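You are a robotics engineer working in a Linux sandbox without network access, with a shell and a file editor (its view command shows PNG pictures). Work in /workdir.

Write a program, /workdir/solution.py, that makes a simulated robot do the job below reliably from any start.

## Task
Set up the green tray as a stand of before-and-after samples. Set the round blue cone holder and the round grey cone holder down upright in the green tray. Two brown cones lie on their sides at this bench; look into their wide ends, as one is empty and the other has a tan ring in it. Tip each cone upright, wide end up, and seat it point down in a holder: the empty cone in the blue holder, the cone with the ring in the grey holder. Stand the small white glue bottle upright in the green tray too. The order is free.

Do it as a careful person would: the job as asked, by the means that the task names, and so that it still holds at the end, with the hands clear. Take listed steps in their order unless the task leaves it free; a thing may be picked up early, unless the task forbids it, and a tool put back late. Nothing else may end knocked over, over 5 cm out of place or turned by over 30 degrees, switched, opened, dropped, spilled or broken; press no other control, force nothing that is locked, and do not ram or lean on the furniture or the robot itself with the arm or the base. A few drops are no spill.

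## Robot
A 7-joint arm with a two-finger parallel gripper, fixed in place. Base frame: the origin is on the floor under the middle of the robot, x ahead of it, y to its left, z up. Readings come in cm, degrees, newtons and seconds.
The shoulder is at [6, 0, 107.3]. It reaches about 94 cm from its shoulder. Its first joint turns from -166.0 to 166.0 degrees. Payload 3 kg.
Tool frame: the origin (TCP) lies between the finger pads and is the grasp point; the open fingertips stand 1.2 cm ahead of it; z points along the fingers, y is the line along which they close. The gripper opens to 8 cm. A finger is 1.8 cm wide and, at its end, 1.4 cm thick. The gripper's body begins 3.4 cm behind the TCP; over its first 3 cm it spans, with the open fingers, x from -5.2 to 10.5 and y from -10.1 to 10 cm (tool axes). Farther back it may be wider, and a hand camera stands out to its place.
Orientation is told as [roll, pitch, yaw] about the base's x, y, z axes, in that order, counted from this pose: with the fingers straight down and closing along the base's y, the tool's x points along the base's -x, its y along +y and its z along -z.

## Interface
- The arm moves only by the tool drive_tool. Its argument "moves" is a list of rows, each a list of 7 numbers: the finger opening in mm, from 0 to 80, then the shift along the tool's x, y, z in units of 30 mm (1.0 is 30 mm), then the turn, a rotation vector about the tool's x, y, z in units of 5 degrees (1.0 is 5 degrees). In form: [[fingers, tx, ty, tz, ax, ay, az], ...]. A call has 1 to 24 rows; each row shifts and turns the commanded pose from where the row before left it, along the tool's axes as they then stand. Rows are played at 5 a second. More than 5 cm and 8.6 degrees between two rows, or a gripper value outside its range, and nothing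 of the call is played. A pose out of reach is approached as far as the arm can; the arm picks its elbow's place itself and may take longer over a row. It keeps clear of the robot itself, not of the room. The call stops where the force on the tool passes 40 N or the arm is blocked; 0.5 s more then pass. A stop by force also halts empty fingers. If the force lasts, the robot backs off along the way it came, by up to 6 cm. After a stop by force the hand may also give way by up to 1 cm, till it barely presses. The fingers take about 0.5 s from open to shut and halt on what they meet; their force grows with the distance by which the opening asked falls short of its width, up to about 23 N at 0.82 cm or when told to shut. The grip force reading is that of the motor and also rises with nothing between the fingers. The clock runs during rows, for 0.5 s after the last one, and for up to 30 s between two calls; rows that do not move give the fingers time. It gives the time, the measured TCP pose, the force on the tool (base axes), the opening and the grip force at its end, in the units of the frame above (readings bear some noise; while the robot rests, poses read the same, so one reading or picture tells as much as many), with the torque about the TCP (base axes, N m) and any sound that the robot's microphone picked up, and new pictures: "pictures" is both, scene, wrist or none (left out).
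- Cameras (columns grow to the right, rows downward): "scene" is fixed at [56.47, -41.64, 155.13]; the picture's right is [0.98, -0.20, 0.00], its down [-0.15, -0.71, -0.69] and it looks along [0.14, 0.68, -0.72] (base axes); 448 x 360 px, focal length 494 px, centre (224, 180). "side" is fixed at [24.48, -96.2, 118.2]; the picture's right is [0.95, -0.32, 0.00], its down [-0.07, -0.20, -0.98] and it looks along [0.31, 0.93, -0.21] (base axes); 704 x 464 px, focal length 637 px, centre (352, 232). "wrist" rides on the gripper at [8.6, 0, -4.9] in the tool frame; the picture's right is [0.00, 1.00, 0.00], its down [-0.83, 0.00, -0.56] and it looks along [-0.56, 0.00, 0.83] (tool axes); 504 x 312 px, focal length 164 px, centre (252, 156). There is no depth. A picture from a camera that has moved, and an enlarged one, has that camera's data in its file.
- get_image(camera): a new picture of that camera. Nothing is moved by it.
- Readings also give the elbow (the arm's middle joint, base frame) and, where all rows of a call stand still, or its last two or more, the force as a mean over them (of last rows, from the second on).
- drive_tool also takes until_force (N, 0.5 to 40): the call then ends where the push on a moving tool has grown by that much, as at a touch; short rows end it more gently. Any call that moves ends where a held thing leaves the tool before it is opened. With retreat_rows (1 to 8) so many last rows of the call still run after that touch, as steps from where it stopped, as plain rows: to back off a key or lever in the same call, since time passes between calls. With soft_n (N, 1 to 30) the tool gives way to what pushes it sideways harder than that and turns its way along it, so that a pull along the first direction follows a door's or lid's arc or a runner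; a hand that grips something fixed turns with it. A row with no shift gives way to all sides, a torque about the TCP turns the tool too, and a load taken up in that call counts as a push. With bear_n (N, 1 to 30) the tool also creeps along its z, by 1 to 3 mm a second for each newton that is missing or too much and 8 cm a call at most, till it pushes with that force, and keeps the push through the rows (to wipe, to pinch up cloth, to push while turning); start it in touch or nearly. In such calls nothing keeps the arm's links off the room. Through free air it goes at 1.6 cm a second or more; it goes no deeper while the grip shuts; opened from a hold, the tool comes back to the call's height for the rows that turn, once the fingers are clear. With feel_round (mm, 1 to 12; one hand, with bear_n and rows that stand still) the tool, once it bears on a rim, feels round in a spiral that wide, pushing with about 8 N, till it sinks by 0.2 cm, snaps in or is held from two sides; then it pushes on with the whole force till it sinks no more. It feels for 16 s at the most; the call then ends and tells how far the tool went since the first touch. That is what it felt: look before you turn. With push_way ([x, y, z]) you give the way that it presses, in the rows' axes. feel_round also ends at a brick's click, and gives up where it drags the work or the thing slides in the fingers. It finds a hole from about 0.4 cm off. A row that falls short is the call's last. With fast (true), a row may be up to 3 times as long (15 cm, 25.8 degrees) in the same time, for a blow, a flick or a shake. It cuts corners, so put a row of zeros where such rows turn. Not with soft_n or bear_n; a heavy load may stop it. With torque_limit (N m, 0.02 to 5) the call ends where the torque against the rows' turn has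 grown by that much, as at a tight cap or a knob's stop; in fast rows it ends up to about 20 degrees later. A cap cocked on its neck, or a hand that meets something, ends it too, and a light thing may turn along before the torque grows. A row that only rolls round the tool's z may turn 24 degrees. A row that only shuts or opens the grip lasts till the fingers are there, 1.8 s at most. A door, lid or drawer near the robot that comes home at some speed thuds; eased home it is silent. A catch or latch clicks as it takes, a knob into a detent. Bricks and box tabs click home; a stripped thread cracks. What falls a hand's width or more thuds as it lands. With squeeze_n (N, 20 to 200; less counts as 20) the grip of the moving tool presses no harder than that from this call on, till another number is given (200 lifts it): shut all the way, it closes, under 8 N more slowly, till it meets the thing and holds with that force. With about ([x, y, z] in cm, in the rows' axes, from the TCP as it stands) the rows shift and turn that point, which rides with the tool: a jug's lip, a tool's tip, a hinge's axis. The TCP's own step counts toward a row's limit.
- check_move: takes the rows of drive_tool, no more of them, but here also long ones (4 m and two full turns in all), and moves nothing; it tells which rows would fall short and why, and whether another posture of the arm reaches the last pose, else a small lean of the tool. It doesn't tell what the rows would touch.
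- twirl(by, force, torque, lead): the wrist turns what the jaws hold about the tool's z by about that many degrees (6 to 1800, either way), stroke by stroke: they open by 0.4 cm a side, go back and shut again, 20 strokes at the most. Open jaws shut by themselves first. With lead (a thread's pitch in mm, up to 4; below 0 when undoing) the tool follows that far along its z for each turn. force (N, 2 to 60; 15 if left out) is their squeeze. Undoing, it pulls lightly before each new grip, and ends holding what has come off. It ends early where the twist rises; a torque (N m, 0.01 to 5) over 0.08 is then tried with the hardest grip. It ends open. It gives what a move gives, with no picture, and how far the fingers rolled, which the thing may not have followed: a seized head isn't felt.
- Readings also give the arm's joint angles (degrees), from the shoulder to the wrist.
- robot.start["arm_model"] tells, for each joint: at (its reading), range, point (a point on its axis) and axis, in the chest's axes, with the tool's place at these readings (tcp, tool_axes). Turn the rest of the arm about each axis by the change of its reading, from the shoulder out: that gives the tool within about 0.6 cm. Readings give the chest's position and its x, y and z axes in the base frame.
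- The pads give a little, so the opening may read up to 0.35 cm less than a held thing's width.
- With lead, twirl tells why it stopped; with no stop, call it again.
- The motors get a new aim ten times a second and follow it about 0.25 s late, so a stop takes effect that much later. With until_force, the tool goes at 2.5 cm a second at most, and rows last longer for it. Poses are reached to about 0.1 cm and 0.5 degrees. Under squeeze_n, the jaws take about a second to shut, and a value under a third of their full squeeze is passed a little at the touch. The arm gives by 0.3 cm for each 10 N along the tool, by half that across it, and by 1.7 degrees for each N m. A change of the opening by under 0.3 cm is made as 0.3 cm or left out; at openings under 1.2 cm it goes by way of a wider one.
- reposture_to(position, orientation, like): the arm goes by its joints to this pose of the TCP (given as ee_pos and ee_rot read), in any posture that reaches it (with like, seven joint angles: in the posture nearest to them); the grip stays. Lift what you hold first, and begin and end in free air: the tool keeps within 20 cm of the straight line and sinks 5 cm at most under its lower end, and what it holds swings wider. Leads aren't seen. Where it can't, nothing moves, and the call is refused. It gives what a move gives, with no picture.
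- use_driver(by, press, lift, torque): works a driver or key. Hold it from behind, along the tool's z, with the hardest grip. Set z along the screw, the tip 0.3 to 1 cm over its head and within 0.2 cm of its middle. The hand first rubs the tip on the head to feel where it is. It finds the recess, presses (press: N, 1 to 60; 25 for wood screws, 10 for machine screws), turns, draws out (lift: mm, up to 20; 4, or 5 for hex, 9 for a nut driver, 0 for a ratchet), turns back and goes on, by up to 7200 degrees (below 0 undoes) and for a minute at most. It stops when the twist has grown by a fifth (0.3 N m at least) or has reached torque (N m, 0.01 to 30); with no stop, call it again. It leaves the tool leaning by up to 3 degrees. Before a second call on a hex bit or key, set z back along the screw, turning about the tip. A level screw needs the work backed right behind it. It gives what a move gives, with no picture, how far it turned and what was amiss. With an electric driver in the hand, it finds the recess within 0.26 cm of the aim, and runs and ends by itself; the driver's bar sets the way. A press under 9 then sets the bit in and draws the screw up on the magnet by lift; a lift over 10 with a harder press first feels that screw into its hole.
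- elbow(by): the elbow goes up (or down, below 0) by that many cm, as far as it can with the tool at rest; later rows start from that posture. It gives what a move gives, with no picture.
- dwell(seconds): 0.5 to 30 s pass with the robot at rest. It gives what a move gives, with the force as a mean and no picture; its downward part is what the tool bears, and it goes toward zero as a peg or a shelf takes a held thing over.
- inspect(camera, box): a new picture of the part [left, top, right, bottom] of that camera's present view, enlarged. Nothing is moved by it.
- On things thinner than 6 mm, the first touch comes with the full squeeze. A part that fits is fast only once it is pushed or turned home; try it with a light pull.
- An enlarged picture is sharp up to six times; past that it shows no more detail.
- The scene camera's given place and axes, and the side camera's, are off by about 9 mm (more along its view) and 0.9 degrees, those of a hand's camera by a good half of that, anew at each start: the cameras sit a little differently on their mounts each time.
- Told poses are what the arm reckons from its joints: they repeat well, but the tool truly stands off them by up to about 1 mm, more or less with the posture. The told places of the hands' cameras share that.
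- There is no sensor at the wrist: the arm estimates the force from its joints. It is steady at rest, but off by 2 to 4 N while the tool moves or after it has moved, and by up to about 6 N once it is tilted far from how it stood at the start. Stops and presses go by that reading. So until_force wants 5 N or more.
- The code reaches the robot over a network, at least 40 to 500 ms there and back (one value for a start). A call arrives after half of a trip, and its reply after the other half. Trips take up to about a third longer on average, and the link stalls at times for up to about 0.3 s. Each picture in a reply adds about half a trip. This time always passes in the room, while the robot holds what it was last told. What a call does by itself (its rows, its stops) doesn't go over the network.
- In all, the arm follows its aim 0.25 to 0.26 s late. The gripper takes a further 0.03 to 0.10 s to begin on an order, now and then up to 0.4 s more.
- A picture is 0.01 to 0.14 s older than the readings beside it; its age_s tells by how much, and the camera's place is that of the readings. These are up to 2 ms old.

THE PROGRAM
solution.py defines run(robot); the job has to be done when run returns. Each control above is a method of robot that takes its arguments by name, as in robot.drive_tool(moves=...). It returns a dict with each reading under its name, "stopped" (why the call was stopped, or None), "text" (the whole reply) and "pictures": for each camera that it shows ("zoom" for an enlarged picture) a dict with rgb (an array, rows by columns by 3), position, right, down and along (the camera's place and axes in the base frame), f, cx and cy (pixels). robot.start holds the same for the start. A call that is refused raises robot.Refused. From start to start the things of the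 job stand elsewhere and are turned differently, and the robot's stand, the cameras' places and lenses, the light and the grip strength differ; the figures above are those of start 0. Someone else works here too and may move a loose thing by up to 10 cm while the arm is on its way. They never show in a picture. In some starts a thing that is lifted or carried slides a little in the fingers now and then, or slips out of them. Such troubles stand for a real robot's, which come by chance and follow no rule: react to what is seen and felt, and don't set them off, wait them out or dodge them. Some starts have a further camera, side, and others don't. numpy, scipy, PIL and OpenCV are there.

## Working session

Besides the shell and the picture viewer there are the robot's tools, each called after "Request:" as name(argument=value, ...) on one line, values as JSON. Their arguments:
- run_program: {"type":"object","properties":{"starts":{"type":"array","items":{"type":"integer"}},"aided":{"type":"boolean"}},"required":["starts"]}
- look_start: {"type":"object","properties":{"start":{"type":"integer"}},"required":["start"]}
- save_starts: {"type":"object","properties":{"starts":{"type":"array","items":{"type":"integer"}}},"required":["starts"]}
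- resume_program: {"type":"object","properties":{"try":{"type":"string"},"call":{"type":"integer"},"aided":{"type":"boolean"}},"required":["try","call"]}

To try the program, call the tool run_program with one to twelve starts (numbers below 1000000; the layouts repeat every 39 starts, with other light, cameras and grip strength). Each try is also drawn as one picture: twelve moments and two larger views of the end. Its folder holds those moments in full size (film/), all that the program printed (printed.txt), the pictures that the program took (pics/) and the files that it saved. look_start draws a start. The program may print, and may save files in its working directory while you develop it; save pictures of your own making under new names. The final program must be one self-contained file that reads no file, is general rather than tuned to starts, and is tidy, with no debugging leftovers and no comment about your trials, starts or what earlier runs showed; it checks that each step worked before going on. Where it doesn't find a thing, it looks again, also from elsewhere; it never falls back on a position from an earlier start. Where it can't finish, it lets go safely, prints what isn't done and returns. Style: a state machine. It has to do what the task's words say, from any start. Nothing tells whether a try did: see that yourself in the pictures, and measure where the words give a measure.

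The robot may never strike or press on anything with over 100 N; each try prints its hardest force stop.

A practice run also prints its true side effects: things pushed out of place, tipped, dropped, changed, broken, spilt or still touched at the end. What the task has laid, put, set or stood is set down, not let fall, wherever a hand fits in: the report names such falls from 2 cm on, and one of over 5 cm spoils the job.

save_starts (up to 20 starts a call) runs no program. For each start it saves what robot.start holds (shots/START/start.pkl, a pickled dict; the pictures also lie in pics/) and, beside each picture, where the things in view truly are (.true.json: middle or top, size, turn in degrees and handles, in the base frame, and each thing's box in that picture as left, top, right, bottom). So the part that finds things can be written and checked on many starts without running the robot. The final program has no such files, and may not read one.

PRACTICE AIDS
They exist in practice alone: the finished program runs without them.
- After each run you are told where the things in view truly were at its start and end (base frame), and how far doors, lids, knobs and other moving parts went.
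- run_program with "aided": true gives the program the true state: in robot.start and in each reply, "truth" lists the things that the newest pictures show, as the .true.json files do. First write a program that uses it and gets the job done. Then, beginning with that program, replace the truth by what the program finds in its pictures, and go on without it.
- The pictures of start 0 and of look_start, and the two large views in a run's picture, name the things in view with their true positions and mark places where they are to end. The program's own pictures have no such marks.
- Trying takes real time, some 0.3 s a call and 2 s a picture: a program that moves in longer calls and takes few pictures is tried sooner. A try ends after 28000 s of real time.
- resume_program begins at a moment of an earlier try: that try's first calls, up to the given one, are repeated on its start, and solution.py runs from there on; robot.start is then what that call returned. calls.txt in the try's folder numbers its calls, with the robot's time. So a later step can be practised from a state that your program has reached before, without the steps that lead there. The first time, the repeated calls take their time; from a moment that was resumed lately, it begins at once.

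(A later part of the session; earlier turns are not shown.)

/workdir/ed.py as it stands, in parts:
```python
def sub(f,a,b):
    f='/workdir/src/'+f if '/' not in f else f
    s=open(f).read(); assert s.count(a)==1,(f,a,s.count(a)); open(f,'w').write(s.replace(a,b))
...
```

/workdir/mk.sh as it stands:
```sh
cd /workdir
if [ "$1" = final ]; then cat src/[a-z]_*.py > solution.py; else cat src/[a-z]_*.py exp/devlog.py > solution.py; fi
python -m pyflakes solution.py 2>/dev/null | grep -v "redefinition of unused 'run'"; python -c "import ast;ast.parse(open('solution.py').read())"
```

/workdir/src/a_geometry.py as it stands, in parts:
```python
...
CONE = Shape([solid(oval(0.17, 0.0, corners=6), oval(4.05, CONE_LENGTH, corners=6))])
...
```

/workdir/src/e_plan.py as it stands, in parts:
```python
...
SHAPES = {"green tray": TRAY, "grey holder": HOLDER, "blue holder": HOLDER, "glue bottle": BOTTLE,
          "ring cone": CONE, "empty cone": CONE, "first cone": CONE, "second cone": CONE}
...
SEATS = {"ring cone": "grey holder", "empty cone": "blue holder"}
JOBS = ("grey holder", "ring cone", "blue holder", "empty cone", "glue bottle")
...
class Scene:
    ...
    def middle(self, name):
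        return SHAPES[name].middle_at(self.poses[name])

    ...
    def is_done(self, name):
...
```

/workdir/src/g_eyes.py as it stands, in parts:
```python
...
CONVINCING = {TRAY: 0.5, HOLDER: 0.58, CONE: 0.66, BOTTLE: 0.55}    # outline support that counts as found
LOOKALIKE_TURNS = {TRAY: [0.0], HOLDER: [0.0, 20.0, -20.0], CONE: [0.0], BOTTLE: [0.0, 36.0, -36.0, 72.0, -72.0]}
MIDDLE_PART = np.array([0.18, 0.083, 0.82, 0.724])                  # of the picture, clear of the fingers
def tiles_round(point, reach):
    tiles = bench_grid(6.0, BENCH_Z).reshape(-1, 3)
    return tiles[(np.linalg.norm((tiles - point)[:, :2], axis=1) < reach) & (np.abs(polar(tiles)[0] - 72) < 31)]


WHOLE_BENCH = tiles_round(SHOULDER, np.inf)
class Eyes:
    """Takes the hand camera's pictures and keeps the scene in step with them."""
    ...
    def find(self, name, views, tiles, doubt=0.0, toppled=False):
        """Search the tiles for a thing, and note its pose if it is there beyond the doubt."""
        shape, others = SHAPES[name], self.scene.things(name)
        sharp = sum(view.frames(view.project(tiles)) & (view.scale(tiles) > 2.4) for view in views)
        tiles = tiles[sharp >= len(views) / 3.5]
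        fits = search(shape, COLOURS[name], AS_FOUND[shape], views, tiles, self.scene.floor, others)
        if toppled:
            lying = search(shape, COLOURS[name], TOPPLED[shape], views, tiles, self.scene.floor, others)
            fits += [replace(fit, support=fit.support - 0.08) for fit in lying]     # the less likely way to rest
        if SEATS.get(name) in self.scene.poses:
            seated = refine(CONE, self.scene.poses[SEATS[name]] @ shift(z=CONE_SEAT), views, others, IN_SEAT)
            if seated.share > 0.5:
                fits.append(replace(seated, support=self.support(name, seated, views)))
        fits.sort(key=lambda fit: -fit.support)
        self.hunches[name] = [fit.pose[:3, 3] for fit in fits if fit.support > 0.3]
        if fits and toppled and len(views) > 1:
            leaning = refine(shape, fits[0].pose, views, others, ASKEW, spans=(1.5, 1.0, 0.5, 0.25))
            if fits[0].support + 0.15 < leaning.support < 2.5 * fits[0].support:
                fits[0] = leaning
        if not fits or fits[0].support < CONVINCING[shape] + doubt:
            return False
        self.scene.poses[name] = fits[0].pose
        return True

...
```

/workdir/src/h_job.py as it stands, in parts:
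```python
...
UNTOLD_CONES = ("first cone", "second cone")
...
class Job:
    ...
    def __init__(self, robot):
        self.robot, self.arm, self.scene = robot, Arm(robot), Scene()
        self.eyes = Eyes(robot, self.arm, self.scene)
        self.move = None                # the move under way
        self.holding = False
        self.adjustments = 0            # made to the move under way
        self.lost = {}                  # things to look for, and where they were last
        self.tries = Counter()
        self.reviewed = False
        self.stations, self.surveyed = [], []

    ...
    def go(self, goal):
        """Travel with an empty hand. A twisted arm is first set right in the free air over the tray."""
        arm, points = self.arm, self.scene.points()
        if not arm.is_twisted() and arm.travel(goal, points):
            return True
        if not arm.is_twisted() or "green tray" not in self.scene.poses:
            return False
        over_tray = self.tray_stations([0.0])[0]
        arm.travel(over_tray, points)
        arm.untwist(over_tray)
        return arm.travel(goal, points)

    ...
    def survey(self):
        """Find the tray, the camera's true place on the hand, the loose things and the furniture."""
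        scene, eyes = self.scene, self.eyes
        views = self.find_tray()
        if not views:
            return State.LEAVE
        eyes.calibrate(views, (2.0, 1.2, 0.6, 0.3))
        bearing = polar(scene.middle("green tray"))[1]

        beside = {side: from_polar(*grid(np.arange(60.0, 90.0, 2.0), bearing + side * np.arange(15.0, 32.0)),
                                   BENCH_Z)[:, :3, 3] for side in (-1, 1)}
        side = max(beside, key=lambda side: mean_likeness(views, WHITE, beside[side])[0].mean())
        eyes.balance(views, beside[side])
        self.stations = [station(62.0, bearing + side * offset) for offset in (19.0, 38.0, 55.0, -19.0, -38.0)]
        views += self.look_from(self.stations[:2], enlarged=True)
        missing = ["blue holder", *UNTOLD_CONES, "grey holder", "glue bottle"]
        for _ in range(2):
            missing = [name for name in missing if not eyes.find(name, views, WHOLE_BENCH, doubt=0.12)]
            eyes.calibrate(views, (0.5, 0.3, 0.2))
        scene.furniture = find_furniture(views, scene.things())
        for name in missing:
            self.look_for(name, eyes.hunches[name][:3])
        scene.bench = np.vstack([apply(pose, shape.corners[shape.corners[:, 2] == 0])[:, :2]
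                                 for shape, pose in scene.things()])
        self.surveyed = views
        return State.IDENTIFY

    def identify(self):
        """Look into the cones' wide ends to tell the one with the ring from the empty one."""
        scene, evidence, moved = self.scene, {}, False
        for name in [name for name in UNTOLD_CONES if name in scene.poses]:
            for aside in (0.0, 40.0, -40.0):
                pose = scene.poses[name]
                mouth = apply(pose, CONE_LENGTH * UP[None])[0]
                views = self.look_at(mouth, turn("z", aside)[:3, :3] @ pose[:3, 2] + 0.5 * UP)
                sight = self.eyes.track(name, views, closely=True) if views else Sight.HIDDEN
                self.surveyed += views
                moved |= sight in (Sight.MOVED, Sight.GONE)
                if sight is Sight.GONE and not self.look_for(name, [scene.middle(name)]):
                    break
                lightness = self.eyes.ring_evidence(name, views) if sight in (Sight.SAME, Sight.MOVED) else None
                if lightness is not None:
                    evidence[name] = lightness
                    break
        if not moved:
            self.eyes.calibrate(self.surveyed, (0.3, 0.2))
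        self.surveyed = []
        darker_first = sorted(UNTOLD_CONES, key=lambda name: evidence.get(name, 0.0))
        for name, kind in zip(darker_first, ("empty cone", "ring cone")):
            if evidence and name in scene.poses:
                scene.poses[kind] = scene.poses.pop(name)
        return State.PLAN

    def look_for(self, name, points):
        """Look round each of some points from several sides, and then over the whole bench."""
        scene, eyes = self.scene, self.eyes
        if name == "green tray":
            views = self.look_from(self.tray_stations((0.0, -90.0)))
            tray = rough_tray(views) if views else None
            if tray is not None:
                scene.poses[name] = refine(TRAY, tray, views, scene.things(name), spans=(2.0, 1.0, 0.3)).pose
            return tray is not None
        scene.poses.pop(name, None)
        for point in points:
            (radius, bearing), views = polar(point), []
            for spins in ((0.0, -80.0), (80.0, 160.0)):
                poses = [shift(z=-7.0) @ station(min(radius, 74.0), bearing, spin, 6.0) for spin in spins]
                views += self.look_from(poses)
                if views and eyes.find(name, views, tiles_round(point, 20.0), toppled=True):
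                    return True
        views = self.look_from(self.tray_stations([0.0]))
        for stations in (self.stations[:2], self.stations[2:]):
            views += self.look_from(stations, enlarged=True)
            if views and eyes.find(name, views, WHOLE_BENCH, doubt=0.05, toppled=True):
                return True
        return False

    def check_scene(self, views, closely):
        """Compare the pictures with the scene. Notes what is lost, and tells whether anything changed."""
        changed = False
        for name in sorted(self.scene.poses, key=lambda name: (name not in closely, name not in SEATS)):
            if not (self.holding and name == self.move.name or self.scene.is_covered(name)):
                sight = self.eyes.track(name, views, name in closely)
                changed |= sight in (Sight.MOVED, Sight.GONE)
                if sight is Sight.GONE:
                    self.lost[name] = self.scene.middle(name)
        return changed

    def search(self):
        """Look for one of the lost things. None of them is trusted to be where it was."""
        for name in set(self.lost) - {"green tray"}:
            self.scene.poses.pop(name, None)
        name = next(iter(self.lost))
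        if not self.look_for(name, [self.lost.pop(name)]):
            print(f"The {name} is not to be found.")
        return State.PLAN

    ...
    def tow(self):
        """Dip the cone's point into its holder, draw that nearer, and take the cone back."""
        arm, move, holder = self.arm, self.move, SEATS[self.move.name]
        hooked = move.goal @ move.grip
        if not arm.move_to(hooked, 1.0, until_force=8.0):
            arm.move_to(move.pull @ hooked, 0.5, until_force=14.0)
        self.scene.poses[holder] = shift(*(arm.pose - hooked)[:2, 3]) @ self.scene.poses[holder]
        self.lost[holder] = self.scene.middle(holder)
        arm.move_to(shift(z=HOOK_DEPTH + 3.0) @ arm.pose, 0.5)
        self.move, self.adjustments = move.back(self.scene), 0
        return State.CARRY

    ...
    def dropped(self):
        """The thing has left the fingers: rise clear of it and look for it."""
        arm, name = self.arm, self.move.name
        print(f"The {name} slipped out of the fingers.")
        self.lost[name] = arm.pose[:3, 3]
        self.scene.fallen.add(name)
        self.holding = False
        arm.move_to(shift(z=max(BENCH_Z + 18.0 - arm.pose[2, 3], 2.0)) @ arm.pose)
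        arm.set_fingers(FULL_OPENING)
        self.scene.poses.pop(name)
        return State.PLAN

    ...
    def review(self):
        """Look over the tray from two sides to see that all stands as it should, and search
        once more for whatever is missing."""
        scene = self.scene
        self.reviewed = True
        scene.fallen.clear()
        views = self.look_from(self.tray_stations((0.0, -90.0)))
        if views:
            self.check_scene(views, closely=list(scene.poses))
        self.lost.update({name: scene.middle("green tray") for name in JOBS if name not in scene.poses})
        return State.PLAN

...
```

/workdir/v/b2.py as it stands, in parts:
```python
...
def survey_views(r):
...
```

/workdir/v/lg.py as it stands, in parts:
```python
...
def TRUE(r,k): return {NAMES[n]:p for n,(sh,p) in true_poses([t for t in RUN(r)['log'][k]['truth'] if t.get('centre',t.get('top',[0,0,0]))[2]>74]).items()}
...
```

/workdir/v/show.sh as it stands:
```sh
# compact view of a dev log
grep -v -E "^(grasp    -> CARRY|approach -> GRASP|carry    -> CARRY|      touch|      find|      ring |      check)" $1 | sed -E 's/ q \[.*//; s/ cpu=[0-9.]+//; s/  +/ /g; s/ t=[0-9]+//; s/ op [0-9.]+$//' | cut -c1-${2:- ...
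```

```bash
cd /workdir; python - <<'EOF'
from ed import *
sub('g_eyes.py','''            fits += [replace(fit, support=fit.support - 0.08) for fit in lying]     # the less likely way to rest
''','''            fits += [replace(fit, support=fit.support - UNUSUAL) for fit in lying]
''')
sub('g_eyes.py','''                fits[0] = leaning
''','''                fits[0] = replace(leaning, support=leaning.support - UNUSUAL)
''')
sub('g_eyes.py','''LOOKALIKE_TURNS = {''','''UNUSUAL = 0.08                                                      # more is asked of a toppled thing
LOOKALIKE_TURNS = {''')
sub('h_job.py','''        self.lost = {}                  # things to look for, and where they were last
''','''        self.lost = {}                  # things to look for, and the points at which to look first
''')
sub('h_job.py','''        scene, eyes = self.scene, self.eyes
        if name == "green tray":''','''        scene, eyes, handled = self.scene, self.eyes, bool(self.tries)
        if name == "green tray":''')
sub('h_job.py','tiles_round(point, 20.0), toppled=True)','tiles_round(point, 20.0), toppled=handled)')
sub('h_job.py','doubt=0.05, toppled=True)','doubt=0.05, toppled=handled)')
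sub('h_job.py','''                    self.lost[name] = self.scene.middle(name)
''','''                    self.lost[name] = [self.scene.middle(name)]
''')
sub('h_job.py','self.look_for(name, [self.lost.pop(name)])','self.look_for(name, self.lost.pop(name))')
sub('h_job.py','self.lost[holder] = self.scene.middle(holder)','self.lost[holder] = [self.scene.middle(holder)]')
sub('h_job.py','self.lost[name] = arm.pose[:3, 3]','self.lost[name] = [arm.pose[:3, 3]]')
sub('h_job.py','''        """Look over the tray from two sides to see that all stands as it should, and search
        once more for whatever is missing."""''','''        """Look over the tray from two sides to see that all stands as it should. Whatever
        doesn't is searched for once more, in case it was taken for something else."""''')
sub('h_job.py','''        self.lost.update({name: scene.middle("green tray") for name in JOBS if name not in scene.poses})
''','''        for name in JOBS:
            if name not in scene.poses:
                self.lost[name] = [scene.middle("green tray")]
            elif not scene.is_done(name) and (name not in SEATS or scene.is_done(SEATS[name])):
                self.lost.setdefault(name, [])
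''')
EOF
grep -n "lost" src/h_job.py; bash mk.sh
cd v; cat > b5.py <<'EOF'
from b2 import *
import time
for r in sys.argv[1:]:
    sc,views=survey_views(r); T={}
    for k in range(7): T.update(TRUE(r,k))
    sc.poses={'green tray':sc.poses['green tray']}
    eyes=Eyes.__new__(Eyes); eyes.scene=sc; eyes.hunches={}
    line=r; t=time.process_time()
    for name in ["blue holder", *UNTOLD_CONES, "grey holder", "glue bottle"]:
        ok=eyes.find(name,views,WHOLE_BENCH,doubt=0.12); sh=SHAPES[name]
        tr=[T[n] for n in (['ring cone','empty cone'] if sh is CONE else [name])]
        err=lambda p: min(np.linalg.norm((p-t[:3,3])[:2]) for t in tr)
        line+=' | %s %s'%(name[:4],'%.1f'%err(sc.poses[name][:3,3]) if ok else 'MISS hunch %s'%['%.1f'%err(h) for h in eyes.hunches[name]])
    print(line,'%.0fs'%(time.process_time()-t),flush=True)
EOF
export OMP_NUM_THREADS=1 OPENBLAS_NUM_THREADS=1
(timeout 570 python b5.py 036:333 034:333 019:0 019:1 019:10 019:27 019:34 019:35 019:36 019:38 019:6 019:9 021:119 021:120 021:122 021:125 021:128 021:129 021:131 021:132 021:134 > o1.txt 2>&1 &) ; timeout 570 python b5.py 022:224 036:326 021:135 021:154 022:130 022:202 022:203 022:207 022:210 022:211 022:213 022:218 022:219 022:221 022:225 025:47 025:54 025:77 031:315 031:322 > o2.txt 2>&1; sleep 5; cat o1.txt o2.txt
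```

```text
26:        self.lost = {}                  # things to look for, and the points at which to look first
170:        """Compare the pictures with the scene. Notes what is lost, and tells whether anything changed."""
177:                    self.lost[name] = [self.scene.middle(name)]
181:        """Look for one of the lost things. None of them is trusted to be where it was."""
182:        for name in set(self.lost) - {"green tray"}:
184:        name = next(iter(self.lost))
185:        if not self.look_for(name, self.lost.pop(name)):
192:        if self.lost:
258:        if needs_target and (SEATS.get(name) in self.lost or "green tray" in self.lost):
281:        self.lost[holder] = [self.scene.middle(holder)]
320:        self.lost[name] = [arm.pose[:3, 3]]
341:                self.lost[name] = [scene.middle("green tray")]
343:                self.lost.setdefault(name, [])
036:333 | blue 0.1 | firs 0.1 | seco 0.1 | grey 0.1 | glue MISS hunch ['0.1', '44.2', '56.4'] 29s
034:333 | blue 0.1 | firs 0.1 | seco 0.1 | grey 0.1 | glue 0.0 32s
019:0 | blue 0.1 | firs 0.0 | seco 0.1 | grey 0.1 | glue 0.3 36s
019:1 | blue 0.2 | firs 0.2 | seco 0.2 | grey 0.2 | glue MISS hunch ['0.2', '44.4', '50.6', '30.9'] 29s
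019:10 | blue 0.2 | firs 0.2 | seco 0.1 | grey 0.0 | glue 0.3 27s
019:27 | blue 0.0 | firs 0.1 | seco 0.1 | grey 0.1 | glue 0.1 32s
019:34 | blue 0.2 | firs 0.2 | seco 0.1 | grey 0.1 | glue 0.2 30s
019:35 | blue 0.1 | firs 0.1 | seco 0.0 | grey 0.0 | glue 0.1 31s
019:36 | blue 0.3 | firs 0.2 | seco 0.2 | grey 0.2 | glue 0.3 30s
019:38 | blue 0.2 | firs 0.2 | seco 0.1 | grey 0.2 | glue 0.3 31s
019:6 | blue 0.2 | firs 0.2 | seco 0.1 | grey 0.1 | glue 0.2 29s
019:9 | blue 0.2 | firs 0.0 | seco 0.1 | grey 0.1 | glue 0.1 34s
021:119 | blue 0.1 | firs 0.1 | seco 0.1 | grey 0.1 | glue 0.1 25s
021:120 | blue 0.0 | firs 0.1 | seco 0.1 | grey 0.1 | glue 0.2 28s
021:122 | blue 0.2 | firs 0.1 | seco 0.2 | grey 0.1 | glue 0.2 29s
021:125 | blue 0.1 | firs 0.1 | seco 0.1 | grey 0.1 | glue 0.1 33s
021:128 | blue 0.2 | firs 0.2 | seco 0.1 | grey 0.2 | glue 0.3 28s
021:129 | blue 0.1 | firs 0.1 | seco 0.0 | grey 0.1 | glue 0.1 32s
022:224 | blue 0.1 | firs 0.1 | seco 0.2 | grey 0.1 | glue MISS hunch ['0.1', '43.8', '29.9', '56.4'] 30s
036:326 | blue 0.1 | firs 0.1 | seco 0.0 | grey 0.1 | glue 0.2 35s
021:135 | blue 0.1 | firs 0.0 | seco 0.1 | grey 0.0 | glue 0.1 30s
021:154 | blue 0.1 | firs 0.1 | seco 0.1 | grey 0.1 | glue 0.2 32s
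022:130 | blue 0.1 | firs 0.2 | seco 0.1 | grey 0.1 | glue 0.2 34s
022:202 | blue 0.1 | firs 0.1 | seco 0.1 | grey 0.1 | glue 0.2 30s
022:203 | blue 0.1 | firs 0.1 | seco 0.1 | grey 0.1 | glue 0.2 27s
022:207 | blue 0.1 | firs 0.1 | seco 0.1 | grey 0.1 | glue 0.2 32s
022:210 | blue 0.2 | firs 0.1 | seco 0.2 | grey 0.1 | glue 0.1 34s
022:211 | blue 0.1 | firs 0.1 | seco 0.1 | grey 0.0 | glue 0.1 35s
022:213 | blue 0.1 | firs 0.1 | seco 0.1 | grey 0.1 | glue 0.2 33s
022:218 | blue 0.2 | firs 0.2 | seco 0.3 | grey 0.2 | glue 0.3 28s
022:219 | blue 0.3 | firs 0.1 | seco 0.1 | grey 0.2 | glue 0.4 31s
022:221 | blue 0.1 | firs 0.2 | seco 0.1 | grey 0.1 | glue 0.1 29s
022:225 | blue 0.2 | firs 0.1 | seco 0.0 | grey 0.0 | glue 0.2 30s
025:47 | blue 0.1 | firs 0.0 | seco 0.1 | grey 0.1 | glue 0.1 29s
025:54 | blue 0.1 | firs 0.1 | seco 0.1 | grey 0.1 | glue 0.1 33s
```

Request:
run_program(starts=[333,224,31,1], aided=true)

```text
start 333: the program ran to its end; ended at 231 s after 127 calls; force stops 0; side effects: none; picture: runs/037_start333/film.png
truly, at the start (base frame, cm): cone holder middle [37.3, 79.0, 77.6], turned -19.0 degrees; green packing tray top [13.0, 71.0, 75.4], turned 0.0 degrees; cone holder middle [33.0, 61.0, 77.6], turned 0.0 degrees; brown cone middle [45.2, 59.6, 76.8], turned 75.0 degrees; blue cone holder top [37.3, 79.0, 75.5], turned -19.0 degrees; finished cone middle [7.6, 63.7, 77.2], turned 175.0 degrees; grey cone holder top [33.0, 61.0, 75.5], turned 0.0 degrees; glue bottle middle [48.6, 75.1, 80.4], turned -53.0 degrees
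truly, at the end (base frame, cm): cone holder middle [12.9, 62.8, 78.0], turned -156.0 degrees; green packing tray top [13.0, 71.0, 75.4], turned 0.0 degrees; cone holder middle [7.5, 79.1, 78.0], turned -92.0 degrees; brown cone middle [12.9, 62.8, 80.8], turned 144.0 degrees; blue cone holder top [12.9, 62.8, 75.9], turned -156.0 degrees; finished cone middle [7.5, 79.1, 80.8], turned -152.0 degrees; grey cone holder top [7.5, 79.1, 75.9], turned -92.0 degrees; glue bottle middle [18.9, 70.7, 80.8], turned 51.0 degrees; green packing tray middle [13.0, 71.0, 77.5], turned 0.0 degrees; black backpack middle [-14.2, 79.6, 82.5], turned 0.0 degrees; tied cable coil middle [4.0, 96.5, 75.8], turned -60.0 degrees; orange box middle [10.0, 110.7, 117.0], turned 6.0 degrees; marker pen middle [-2.5, 109.2, 115.4], turned -4.0 degrees; blue label box middle [19.5, 111.5, 115.9], turned 6.0 degrees
The stand of samples is set up.

start 224: the program ran to its end; ended at 346 s after 165 calls; force stops 0; side effects: none; picture: runs/037_start224/film.png
truly, at the start (base frame, cm): cone holder middle [34.8, 86.0, 77.6], turned 43.0 degrees; green packing tray top [13.0, 71.0, 75.4], turned 0.0 degrees; cone holder middle [33.0, 61.0, 77.6], turned 0.0 degrees; brown cone middle [45.2, 59.6, 76.8], turned 75.0 degrees; blue cone holder top [34.8, 86.0, 75.5], turned 43.0 degrees; finished cone middle [7.6, 63.7, 77.2], turned 175.0 degrees; grey cone holder top [33.0, 61.0, 75.5], turned 0.0 degrees; glue bottle middle [48.8, 75.5, 80.4], turned -158.0 degrees; green packing tray middle [13.0, 71.0, 77.5], turned 0.0 degrees
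truly, at the end (base frame, cm): cone holder middle [13.0, 62.9, 78.0], turned 93.0 degrees; green packing tray top [13.0, 71.0, 75.4], turned 0.0 degrees; cone holder middle [7.5, 79.1, 78.0], turned 20.0 degrees; brown cone middle [13.0, 62.9, 80.8], turned 154.0 degrees; blue cone holder top [13.0, 62.9, 75.9], turned 93.0 degrees; finished cone middle [7.5, 79.1, 80.8], turned -160.0 degrees; grey cone holder top [7.5, 79.1, 75.9], turned 20.0 degrees; glue bottle middle [13.1, 71.1, 80.8], turned -124.0 degrees; green packing tray middle [13.0, 71.0, 77.5], turned 0.0 degrees; black backpack middle [-14.2, 79.6, 82.5], turned 0.0 degrees; tied cable coil middle [4.0, 96.5, 75.8], turned -60.0 degrees; orange box middle [10.0, 110.7, 117.0], turned 6.0 degrees; marker pen middle [-2.5, 109.2, 115.4], turned -4.0 degrees; blue label box middle [19.5, 111.5, 115.9], turned 6.0 degrees
The stand of samples is set up.

start 31: the program ran to its end; ended at 233 s after 138 calls; force stops 0; side effects: none; picture: runs/037_start31/film.png
truly, at the start (base frame, cm): cone holder middle [89.4, 35.2, 77.6], turned 83.0 degrees; green packing tray top [55.8, 37.5, 75.4], turned -45.0 degrees; cone holder middle [62.9, 16.3, 77.6], turned -45.0 degrees; brown cone middle [70.6, 6.7, 76.8], turned 30.0 degrees; blue cone holder top [89.4, 35.2, 75.5], turned 83.0 degrees; finished cone middle [46.9, 36.2, 77.2], turned 130.0 degrees; grey cone holder top [62.9, 16.3, 75.5], turned -45.0 degrees; glue bottle middle [99.4, 5.8, 80.4], turned -50.0 degrees; green packing tray middle [55.8, 37.5, 77.5], turned -45.0 degrees; backpack strap middle [26.4, 42.3, 67.6]; black backpack middle [42.7, 62.8, 82.5], turned -45.0 degrees
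truly, at the end (base frame, cm): cone holder middle [61.7, 43.3, 78.0], turned 97.0 degrees; green packing tray top [55.8, 37.5, 75.4], turned -45.0 degrees; cone holder middle [54.0, 27.8, 78.0], turned -90.0 degrees; brown cone middle [61.7, 43.3, 80.8], turned 157.0 degrees; blue cone holder top [61.7, 43.3, 75.9], turned 97.0 degrees; finished cone middle [54.0, 27.8, 80.8], turned -150.0 degrees; grey cone holder top [54.0, 27.8, 75.9], turned -90.0 degrees; glue bottle middle [99.4, 5.8, 80.4], turned -50.0 degrees; tan ring middle [93.4, -10.6, 77.5], turned -162.0 degrees; tan ring middle [92.3, -12.3, 77.1], turned -119.0 degrees; tan ring middle [90.6, -14.8, 75.8], turned 124.0 degrees; tan ring middle [97.2, -7.4, 77.3], turned 146.0 degrees; tan ring middle [97.7, -7.3, 75.8], turned -107.0 degrees; tan ring middle [101.9, -2.8, 78.4], turned 155.0 degrees
Not in place: glue bottle

start 1: the program ran to its end; ended at 240 s after 145 calls; force stops 0; side effects: none; picture: runs/037_start1/film.png
truly, at the start (base frame, cm): cone holder middle [32.9, 81.1, 77.6], turned -172.0 degrees; green packing tray top [13.0, 71.0, 75.4], turned 0.0 degrees; cone holder middle [33.0, 61.0, 77.6], turned 0.0 degrees; brown cone middle [45.2, 59.6, 76.8], turned 75.0 degrees; blue cone holder top [32.9, 81.1, 75.5], turned -172.0 degrees; finished cone middle [7.6, 63.7, 77.2], turned 175.0 degrees; grey cone holder top [33.0, 61.0, 75.5], turned 0.0 degrees; glue bottle middle [50.5, 79.1, 80.4], turned -26.0 degrees; green packing tray middle [13.0, 71.0, 77.5], turned 0.0 degrees; backpack strap middle [-11.2, 53.6, 67.6]; black backpack middle [-14.2, 79.6, 82.5], turned 0.0 degrees
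truly, at the end (base frame, cm): cone holder middle [12.9, 62.6, 78.0], turned 87.0 degrees; green packing tray top [13.0, 71.0, 75.4], turned 0.0 degrees; cone holder middle [7.6, 79.0, 78.0], turned -30.0 degrees; brown cone middle [12.9, 62.6, 80.8], turned 147.0 degrees; blue cone holder top [12.9, 62.6, 75.9], turned 87.0 degrees; finished cone middle [7.6, 79.0, 80.8], turned -150.0 degrees; grey cone holder top [7.6, 79.0, 75.9], turned -30.0 degrees; glue bottle middle [18.8, 79.1, 80.8], turned -1.0 degrees; green packing tray middle [13.0, 71.0, 77.5], turned 0.0 degrees; black backpack middle [-14.2, 79.6, 82.5], turned 0.0 degrees; tied cable coil middle [4.0, 96.5, 75.8], turned -60.0 degrees; orange box middle [10.0, 110.7, 117.0], turned 6.0 degrees; marker pen middle [-2.5, 109.2, 115.4], turned -4.0 degrees; blue label box middle [19.5, 111.5, 115.9], turned 6.0 degrees
truly, parts that move: drill feed lever turns from 0 (shut) to 75 (open) degrees: -0 at the start, -0 to -0 on the way, -0 at the end
The stand of samples is set up.
```

```bash
cd /workdir; for s in 333 224 1; do echo == $s; bash v/show.sh runs/037_start$s/dev.txt 110 | grep -v "^carry\|^place" ; grep -c "find" runs/037_start$s/dev.txt; done; echo; tail -22 runs/037_start31/dev.txt | cut -c1-150
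```

```text
== 333
[('RLIMIT_AS', (-1, -1)), ('RLIMIT_CPU', (-1, -1)), ('RLIMIT_DATA', (-1, -1)), ('RLIMIT_RSS', (-1, -1))]
survey -> IDENTIFY pic=7 M200/204 [ 0.04 0.01 -0.44 -0.65 -0.46 0.48] 2443
 green tray [13. 70.96 77.5 ] green err [ 0. -0.04 0. ] yaw -0 tilt 0/None
 blue holder [37.37 78.94 77.6 ] blue err [ 0.07 -0.06 0. ] yaw 7 tilt 0/0
 first cone [ 7.64 63.61 77.15] 
 second cone [45.26 59.59 76.75] 
 grey holder [33.04 60.92 77.6 ] grey err [ 0.04 -0.08 0. ] yaw 0 tilt 0/0
 glue bottle [48.71 75.09 80.4 ] glue err [ 0.11 -0.01 0. ] yaw -8 tilt 0/0
identify -> PLAN pic=9
plan -> APPROACH pic=9 M211/266 grey holder final=1 | r66.7 a66 z78.7 tilt12 to159 | r79.1 a89 z79.1 tilt12 to
plan -> APPROACH pic=14 M211/266 ring cone final=1 | r68.0 a88 z79.8 tilt31 to124 | r78.6 a88 z85.8 tilt55 to6
plan -> APPROACH pic=19 M211/266 blue holder final=1 | r84.8 a68 z78.9 tilt24 to-19 | r63.3 a84 z79.3 tilt24 t
plan -> APPROACH pic=24 M211/266 empty cone final=1 | r72.3 a53 z79.4 tilt45 to90 | r62.0 a84 z85.9 tilt32 to3
plan -> APPROACH pic=29 M211/266 glue bottle final=1 | r86.2 a60 z82.5 tilt26 to17 | r72.1 a80 z82.9 tilt26 to
 slid 0.42 0.3
plan -> REVIEW pic=34 M211/266 
review -> PLAN pic=36
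plan -> LEAVE pic=36 M211/266 
leave -> None pic=36 M211/266 
1
== 224
[('RLIMIT_AS', (-1, -1)), ('RLIMIT_CPU', (-1, -1)), ('RLIMIT_DATA', (-1, -1)), ('RLIMIT_RSS', (-1, -1))]
survey -> IDENTIFY pic=9 M196/223 [ 0.18 0.29 -0.24 -0.12 -0.05 0.64] 2517
 green tray [12.95 70.88 77.5 ] green err [-0.05 -0.12 0. ] yaw -0 tilt 0/0
 blue holder [34.79 85.86 77.6 ] blue err [-0.01 -0.14 0. ] yaw -3 tilt 0/0
 first cone [ 7.55 63.55 77.15] 
 grey holder [32.96 60.87 77.6 ] grey err [-0.04 -0.13 0. ] yaw -0 tilt 0/0
 second cone [45.14 59.53 76.75] 
 glue bottle [48.71 75.44 80.4 ] glue err [-0.09 -0.06 0. ] yaw 8 tilt 0/0
identify -> PLAN pic=11
plan -> APPROACH pic=11 M212/267 grey holder final=1 | r66.6 a66 z78.7 tilt12 to159 | r79.1 a89 z79.1 tilt12 t
 track grey holder GONE grey err [-2.42 -7.94 0. ] yaw 1 tilt 0/0
grasp -> PLAN pic=13 M212/267
plan -> SEARCH pic=13 M212/267 grey holder final=1 | r66.7 a66 z78.7 tilt12 to159 | r79.1 a89 z79.1 tilt12 to4
search -> PLAN pic=15
plan -> APPROACH pic=15 M212/267 grey holder final=1 | r74.7 a67 z78.7 tilt12 to39 | r79.1 a89 z79.1 tilt12 to
 slid 0.64 0.0
plan -> APPROACH pic=20 M212/267 ring cone final=1 | r67.9 a88 z79.8 tilt31 to124 | r78.3 a88 z85.8 tilt55 to5
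plan -> APPROACH pic=25 M212/267 glue bottle final=1 | r86.5 a60 z79.3 tilt32 to-2 | r71.0 a84 z79.7 tilt32 to
 slid 0.09 0.5
plan -> APPROACH pic=30 M212/289 blue holder final=0 | r89.8 a71 z79.9 tilt42 to-1 | r76.9 a66 z79.9 tilt42 to
plan -> APPROACH pic=35 M255/289 blue holder final=1 | r77.6 a66 z78.7 tilt12 to-13 | r63.0 a84 z79.1 tilt12 t
plan -> APPROACH pic=40 M255/289 empty cone final=1 | r72.2 a53 z79.4 tilt45 to90 | r61.9 a83 z85.9 tilt32 to1
plan -> REVIEW pic=45 M255/289 
review -> PLAN pic=47
plan -> LEAVE pic=47 M255/289 
leave -> None pic=47 M255/289 
5
== 1
[('RLIMIT_AS', (-1, -1)), ('RLIMIT_CPU', (-1, -1)), ('RLIMIT_DATA', (-1, -1)), ('RLIMIT_RSS', (-1, -1))]
survey -> IDENTIFY pic=9 M198/224 [-0.55 -0.66 1.16 -0.4 0.35 -0.09] 2449
 green tray [13.05 70.87 77.5 ] green err [ 0.05 -0.13 0. ] yaw -0 tilt 0/0
 blue holder [33.03 80.93 77.6 ] blue err [ 0.13 -0.17 0. ] yaw 18 tilt 0/0
 first cone [ 7.7 63.51 77.15] 
 second cone [45.32 59.46 76.75] 
 grey holder [33.06 60.79 77.6 ] grey err [ 0.06 -0.21 0. ] yaw 3 tilt 0/0
 glue bottle [50.15 78.75 80.4 ] glue err [-0.35 -0.35 0. ] yaw 73 tilt 0/0
identify -> PLAN pic=11
plan -> APPROACH pic=11 M214/268 grey holder final=1 | r66.5 a66 z78.7 tilt0 to117 | r79.1 a89 z79.1 tilt0 to6
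plan -> APPROACH pic=16 M214/268 glue bottle final=1 | r90.2 a61 z82.5 tilt50 to-0 | r79.9 a81 z82.9 tilt50 to
 slid 0.51 0.6
plan -> APPROACH pic=21 M257/268 ring cone final=1 | r67.9 a88 z79.8 tilt31 to124 | r78.4 a88 z85.8 tilt55 to6
 slid 0.55 2.6
plan -> APPROACH pic=26 M257/268 blue holder final=1 | r85.2 a72 z78.9 tilt24 to-30 | r63.2 a84 z79.3 tilt24 t
plan -> APPROACH pic=31 M257/268 empty cone final=1 | r72.2 a53 z79.4 tilt45 to89 | r61.9 a84 z85.9 tilt32 to0
 slid 0.80 4.6
plan -> REVIEW pic=40 M257/268 
review -> PLAN pic=42
plan -> LEAVE pic=42 M257/268 
leave -> None pic=42 M257/268 
2

      touch z=85.78 [-1.2, 2.8, 2.9]
place    -> PLAN     t=214 cpu=0.1 pic=36 M259/270 empty err [-0.   -0.08 -0.01] yaw 1 tilt 0/0 op 7.97 q [ -9  31  38 109  33  38 -99]
plan     -> REVIEW   t=214 cpu=0.8 pic=36 M259/270 
      track glue bottle HIDDEN glue  err [ 0.13 -0.13  0.  ] yaw -9 tilt 0/0
review   -> PLAN     t=222 cpu=0.4 pic=38 M259/270 [ 0.32  0.4   0.87 -0.15  0.19  0.25] 2015
      green tray [55.86 37.47 77.5 ] green err [ 0.06 -0.03  0.  ] yaw 0 tilt 0/0
      blue holder [61.66 43.2  78.  ] blue  err [-0.04 -0.1   0.  ] yaw 0 tilt 0/0
      grey holder [54.08 27.67 78.  ] grey  err [ 0.08 -0.13  0.  ] yaw -1 tilt 0/0
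      glue bottle [99.53  5.67 80.4 ] glue  err [ 0.13 -0.13  0.  ] yaw -9 tilt 0/0
      empty cone [61.68 43.28 80.75] empty err [-0.02 -0.02 -0.05] yaw 0 tilt 0/0
      ring cone [54.03 27.67 80.73] ring  err [ 0.03 -0.13 -0.07] yaw 1 tilt 0/0
plan     -> SEARCH   t=222 cpu=0.0 pic=38 M259/270 
      find glue bottle True glue  err [ 0.14 -0.16  0.  ] yaw -10 tilt 0/0
search   -> PLAN     t=233 cpu=35.1 pic=43 M261/270 [ 0.32  0.4   0.87 -0.15  0.19  0.25] 2015
      green tray [55.86 37.47 77.5 ] green err [ 0.06 -0.03  0.  ] yaw 0 tilt 0/None
      blue holder [61.66 43.2  78.  ] blue  err [-0.04 -0.1   0.  ] yaw 0 tilt 0/0
      grey holder [54.08 27.67 78.  ] grey  err [ 0.08 -0.13  0.  ] yaw -1 tilt 0/0
      empty cone [61.68 43.28 80.75] empty err [-0.02 -0.02 -0.05] yaw 0 tilt 0/0
      ring cone [54.03 27.67 80.73] ring  err [ 0.03 -0.13 -0.07] yaw 1 tilt 0/0
      glue bottle [99.54  5.64 80.4 ] glue  err [ 0.14 -0.16  0.  ] yaw -10 tilt 0/0
plan     -> LEAVE    t=233 cpu=0.9 pic=43 M261/270 
leave    -> None     t=233 cpu=0.0 pic=43 M261/270 
```

```bash
cd /workdir; bash mk.sh final; rm -rf /tmp/src_038; cp -r src /tmp/src_038; grep -c "devlog\|pickle\|open(" solution.py; awk '{ if (length($0)>m) m=length($0) } END {print m}' solution.py; wc -l solution.py; md5sum solution.py
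```

```text
0
114
1799 solution.py
805b28168f460d47fff9ac22a8b6e496  solution.py
```

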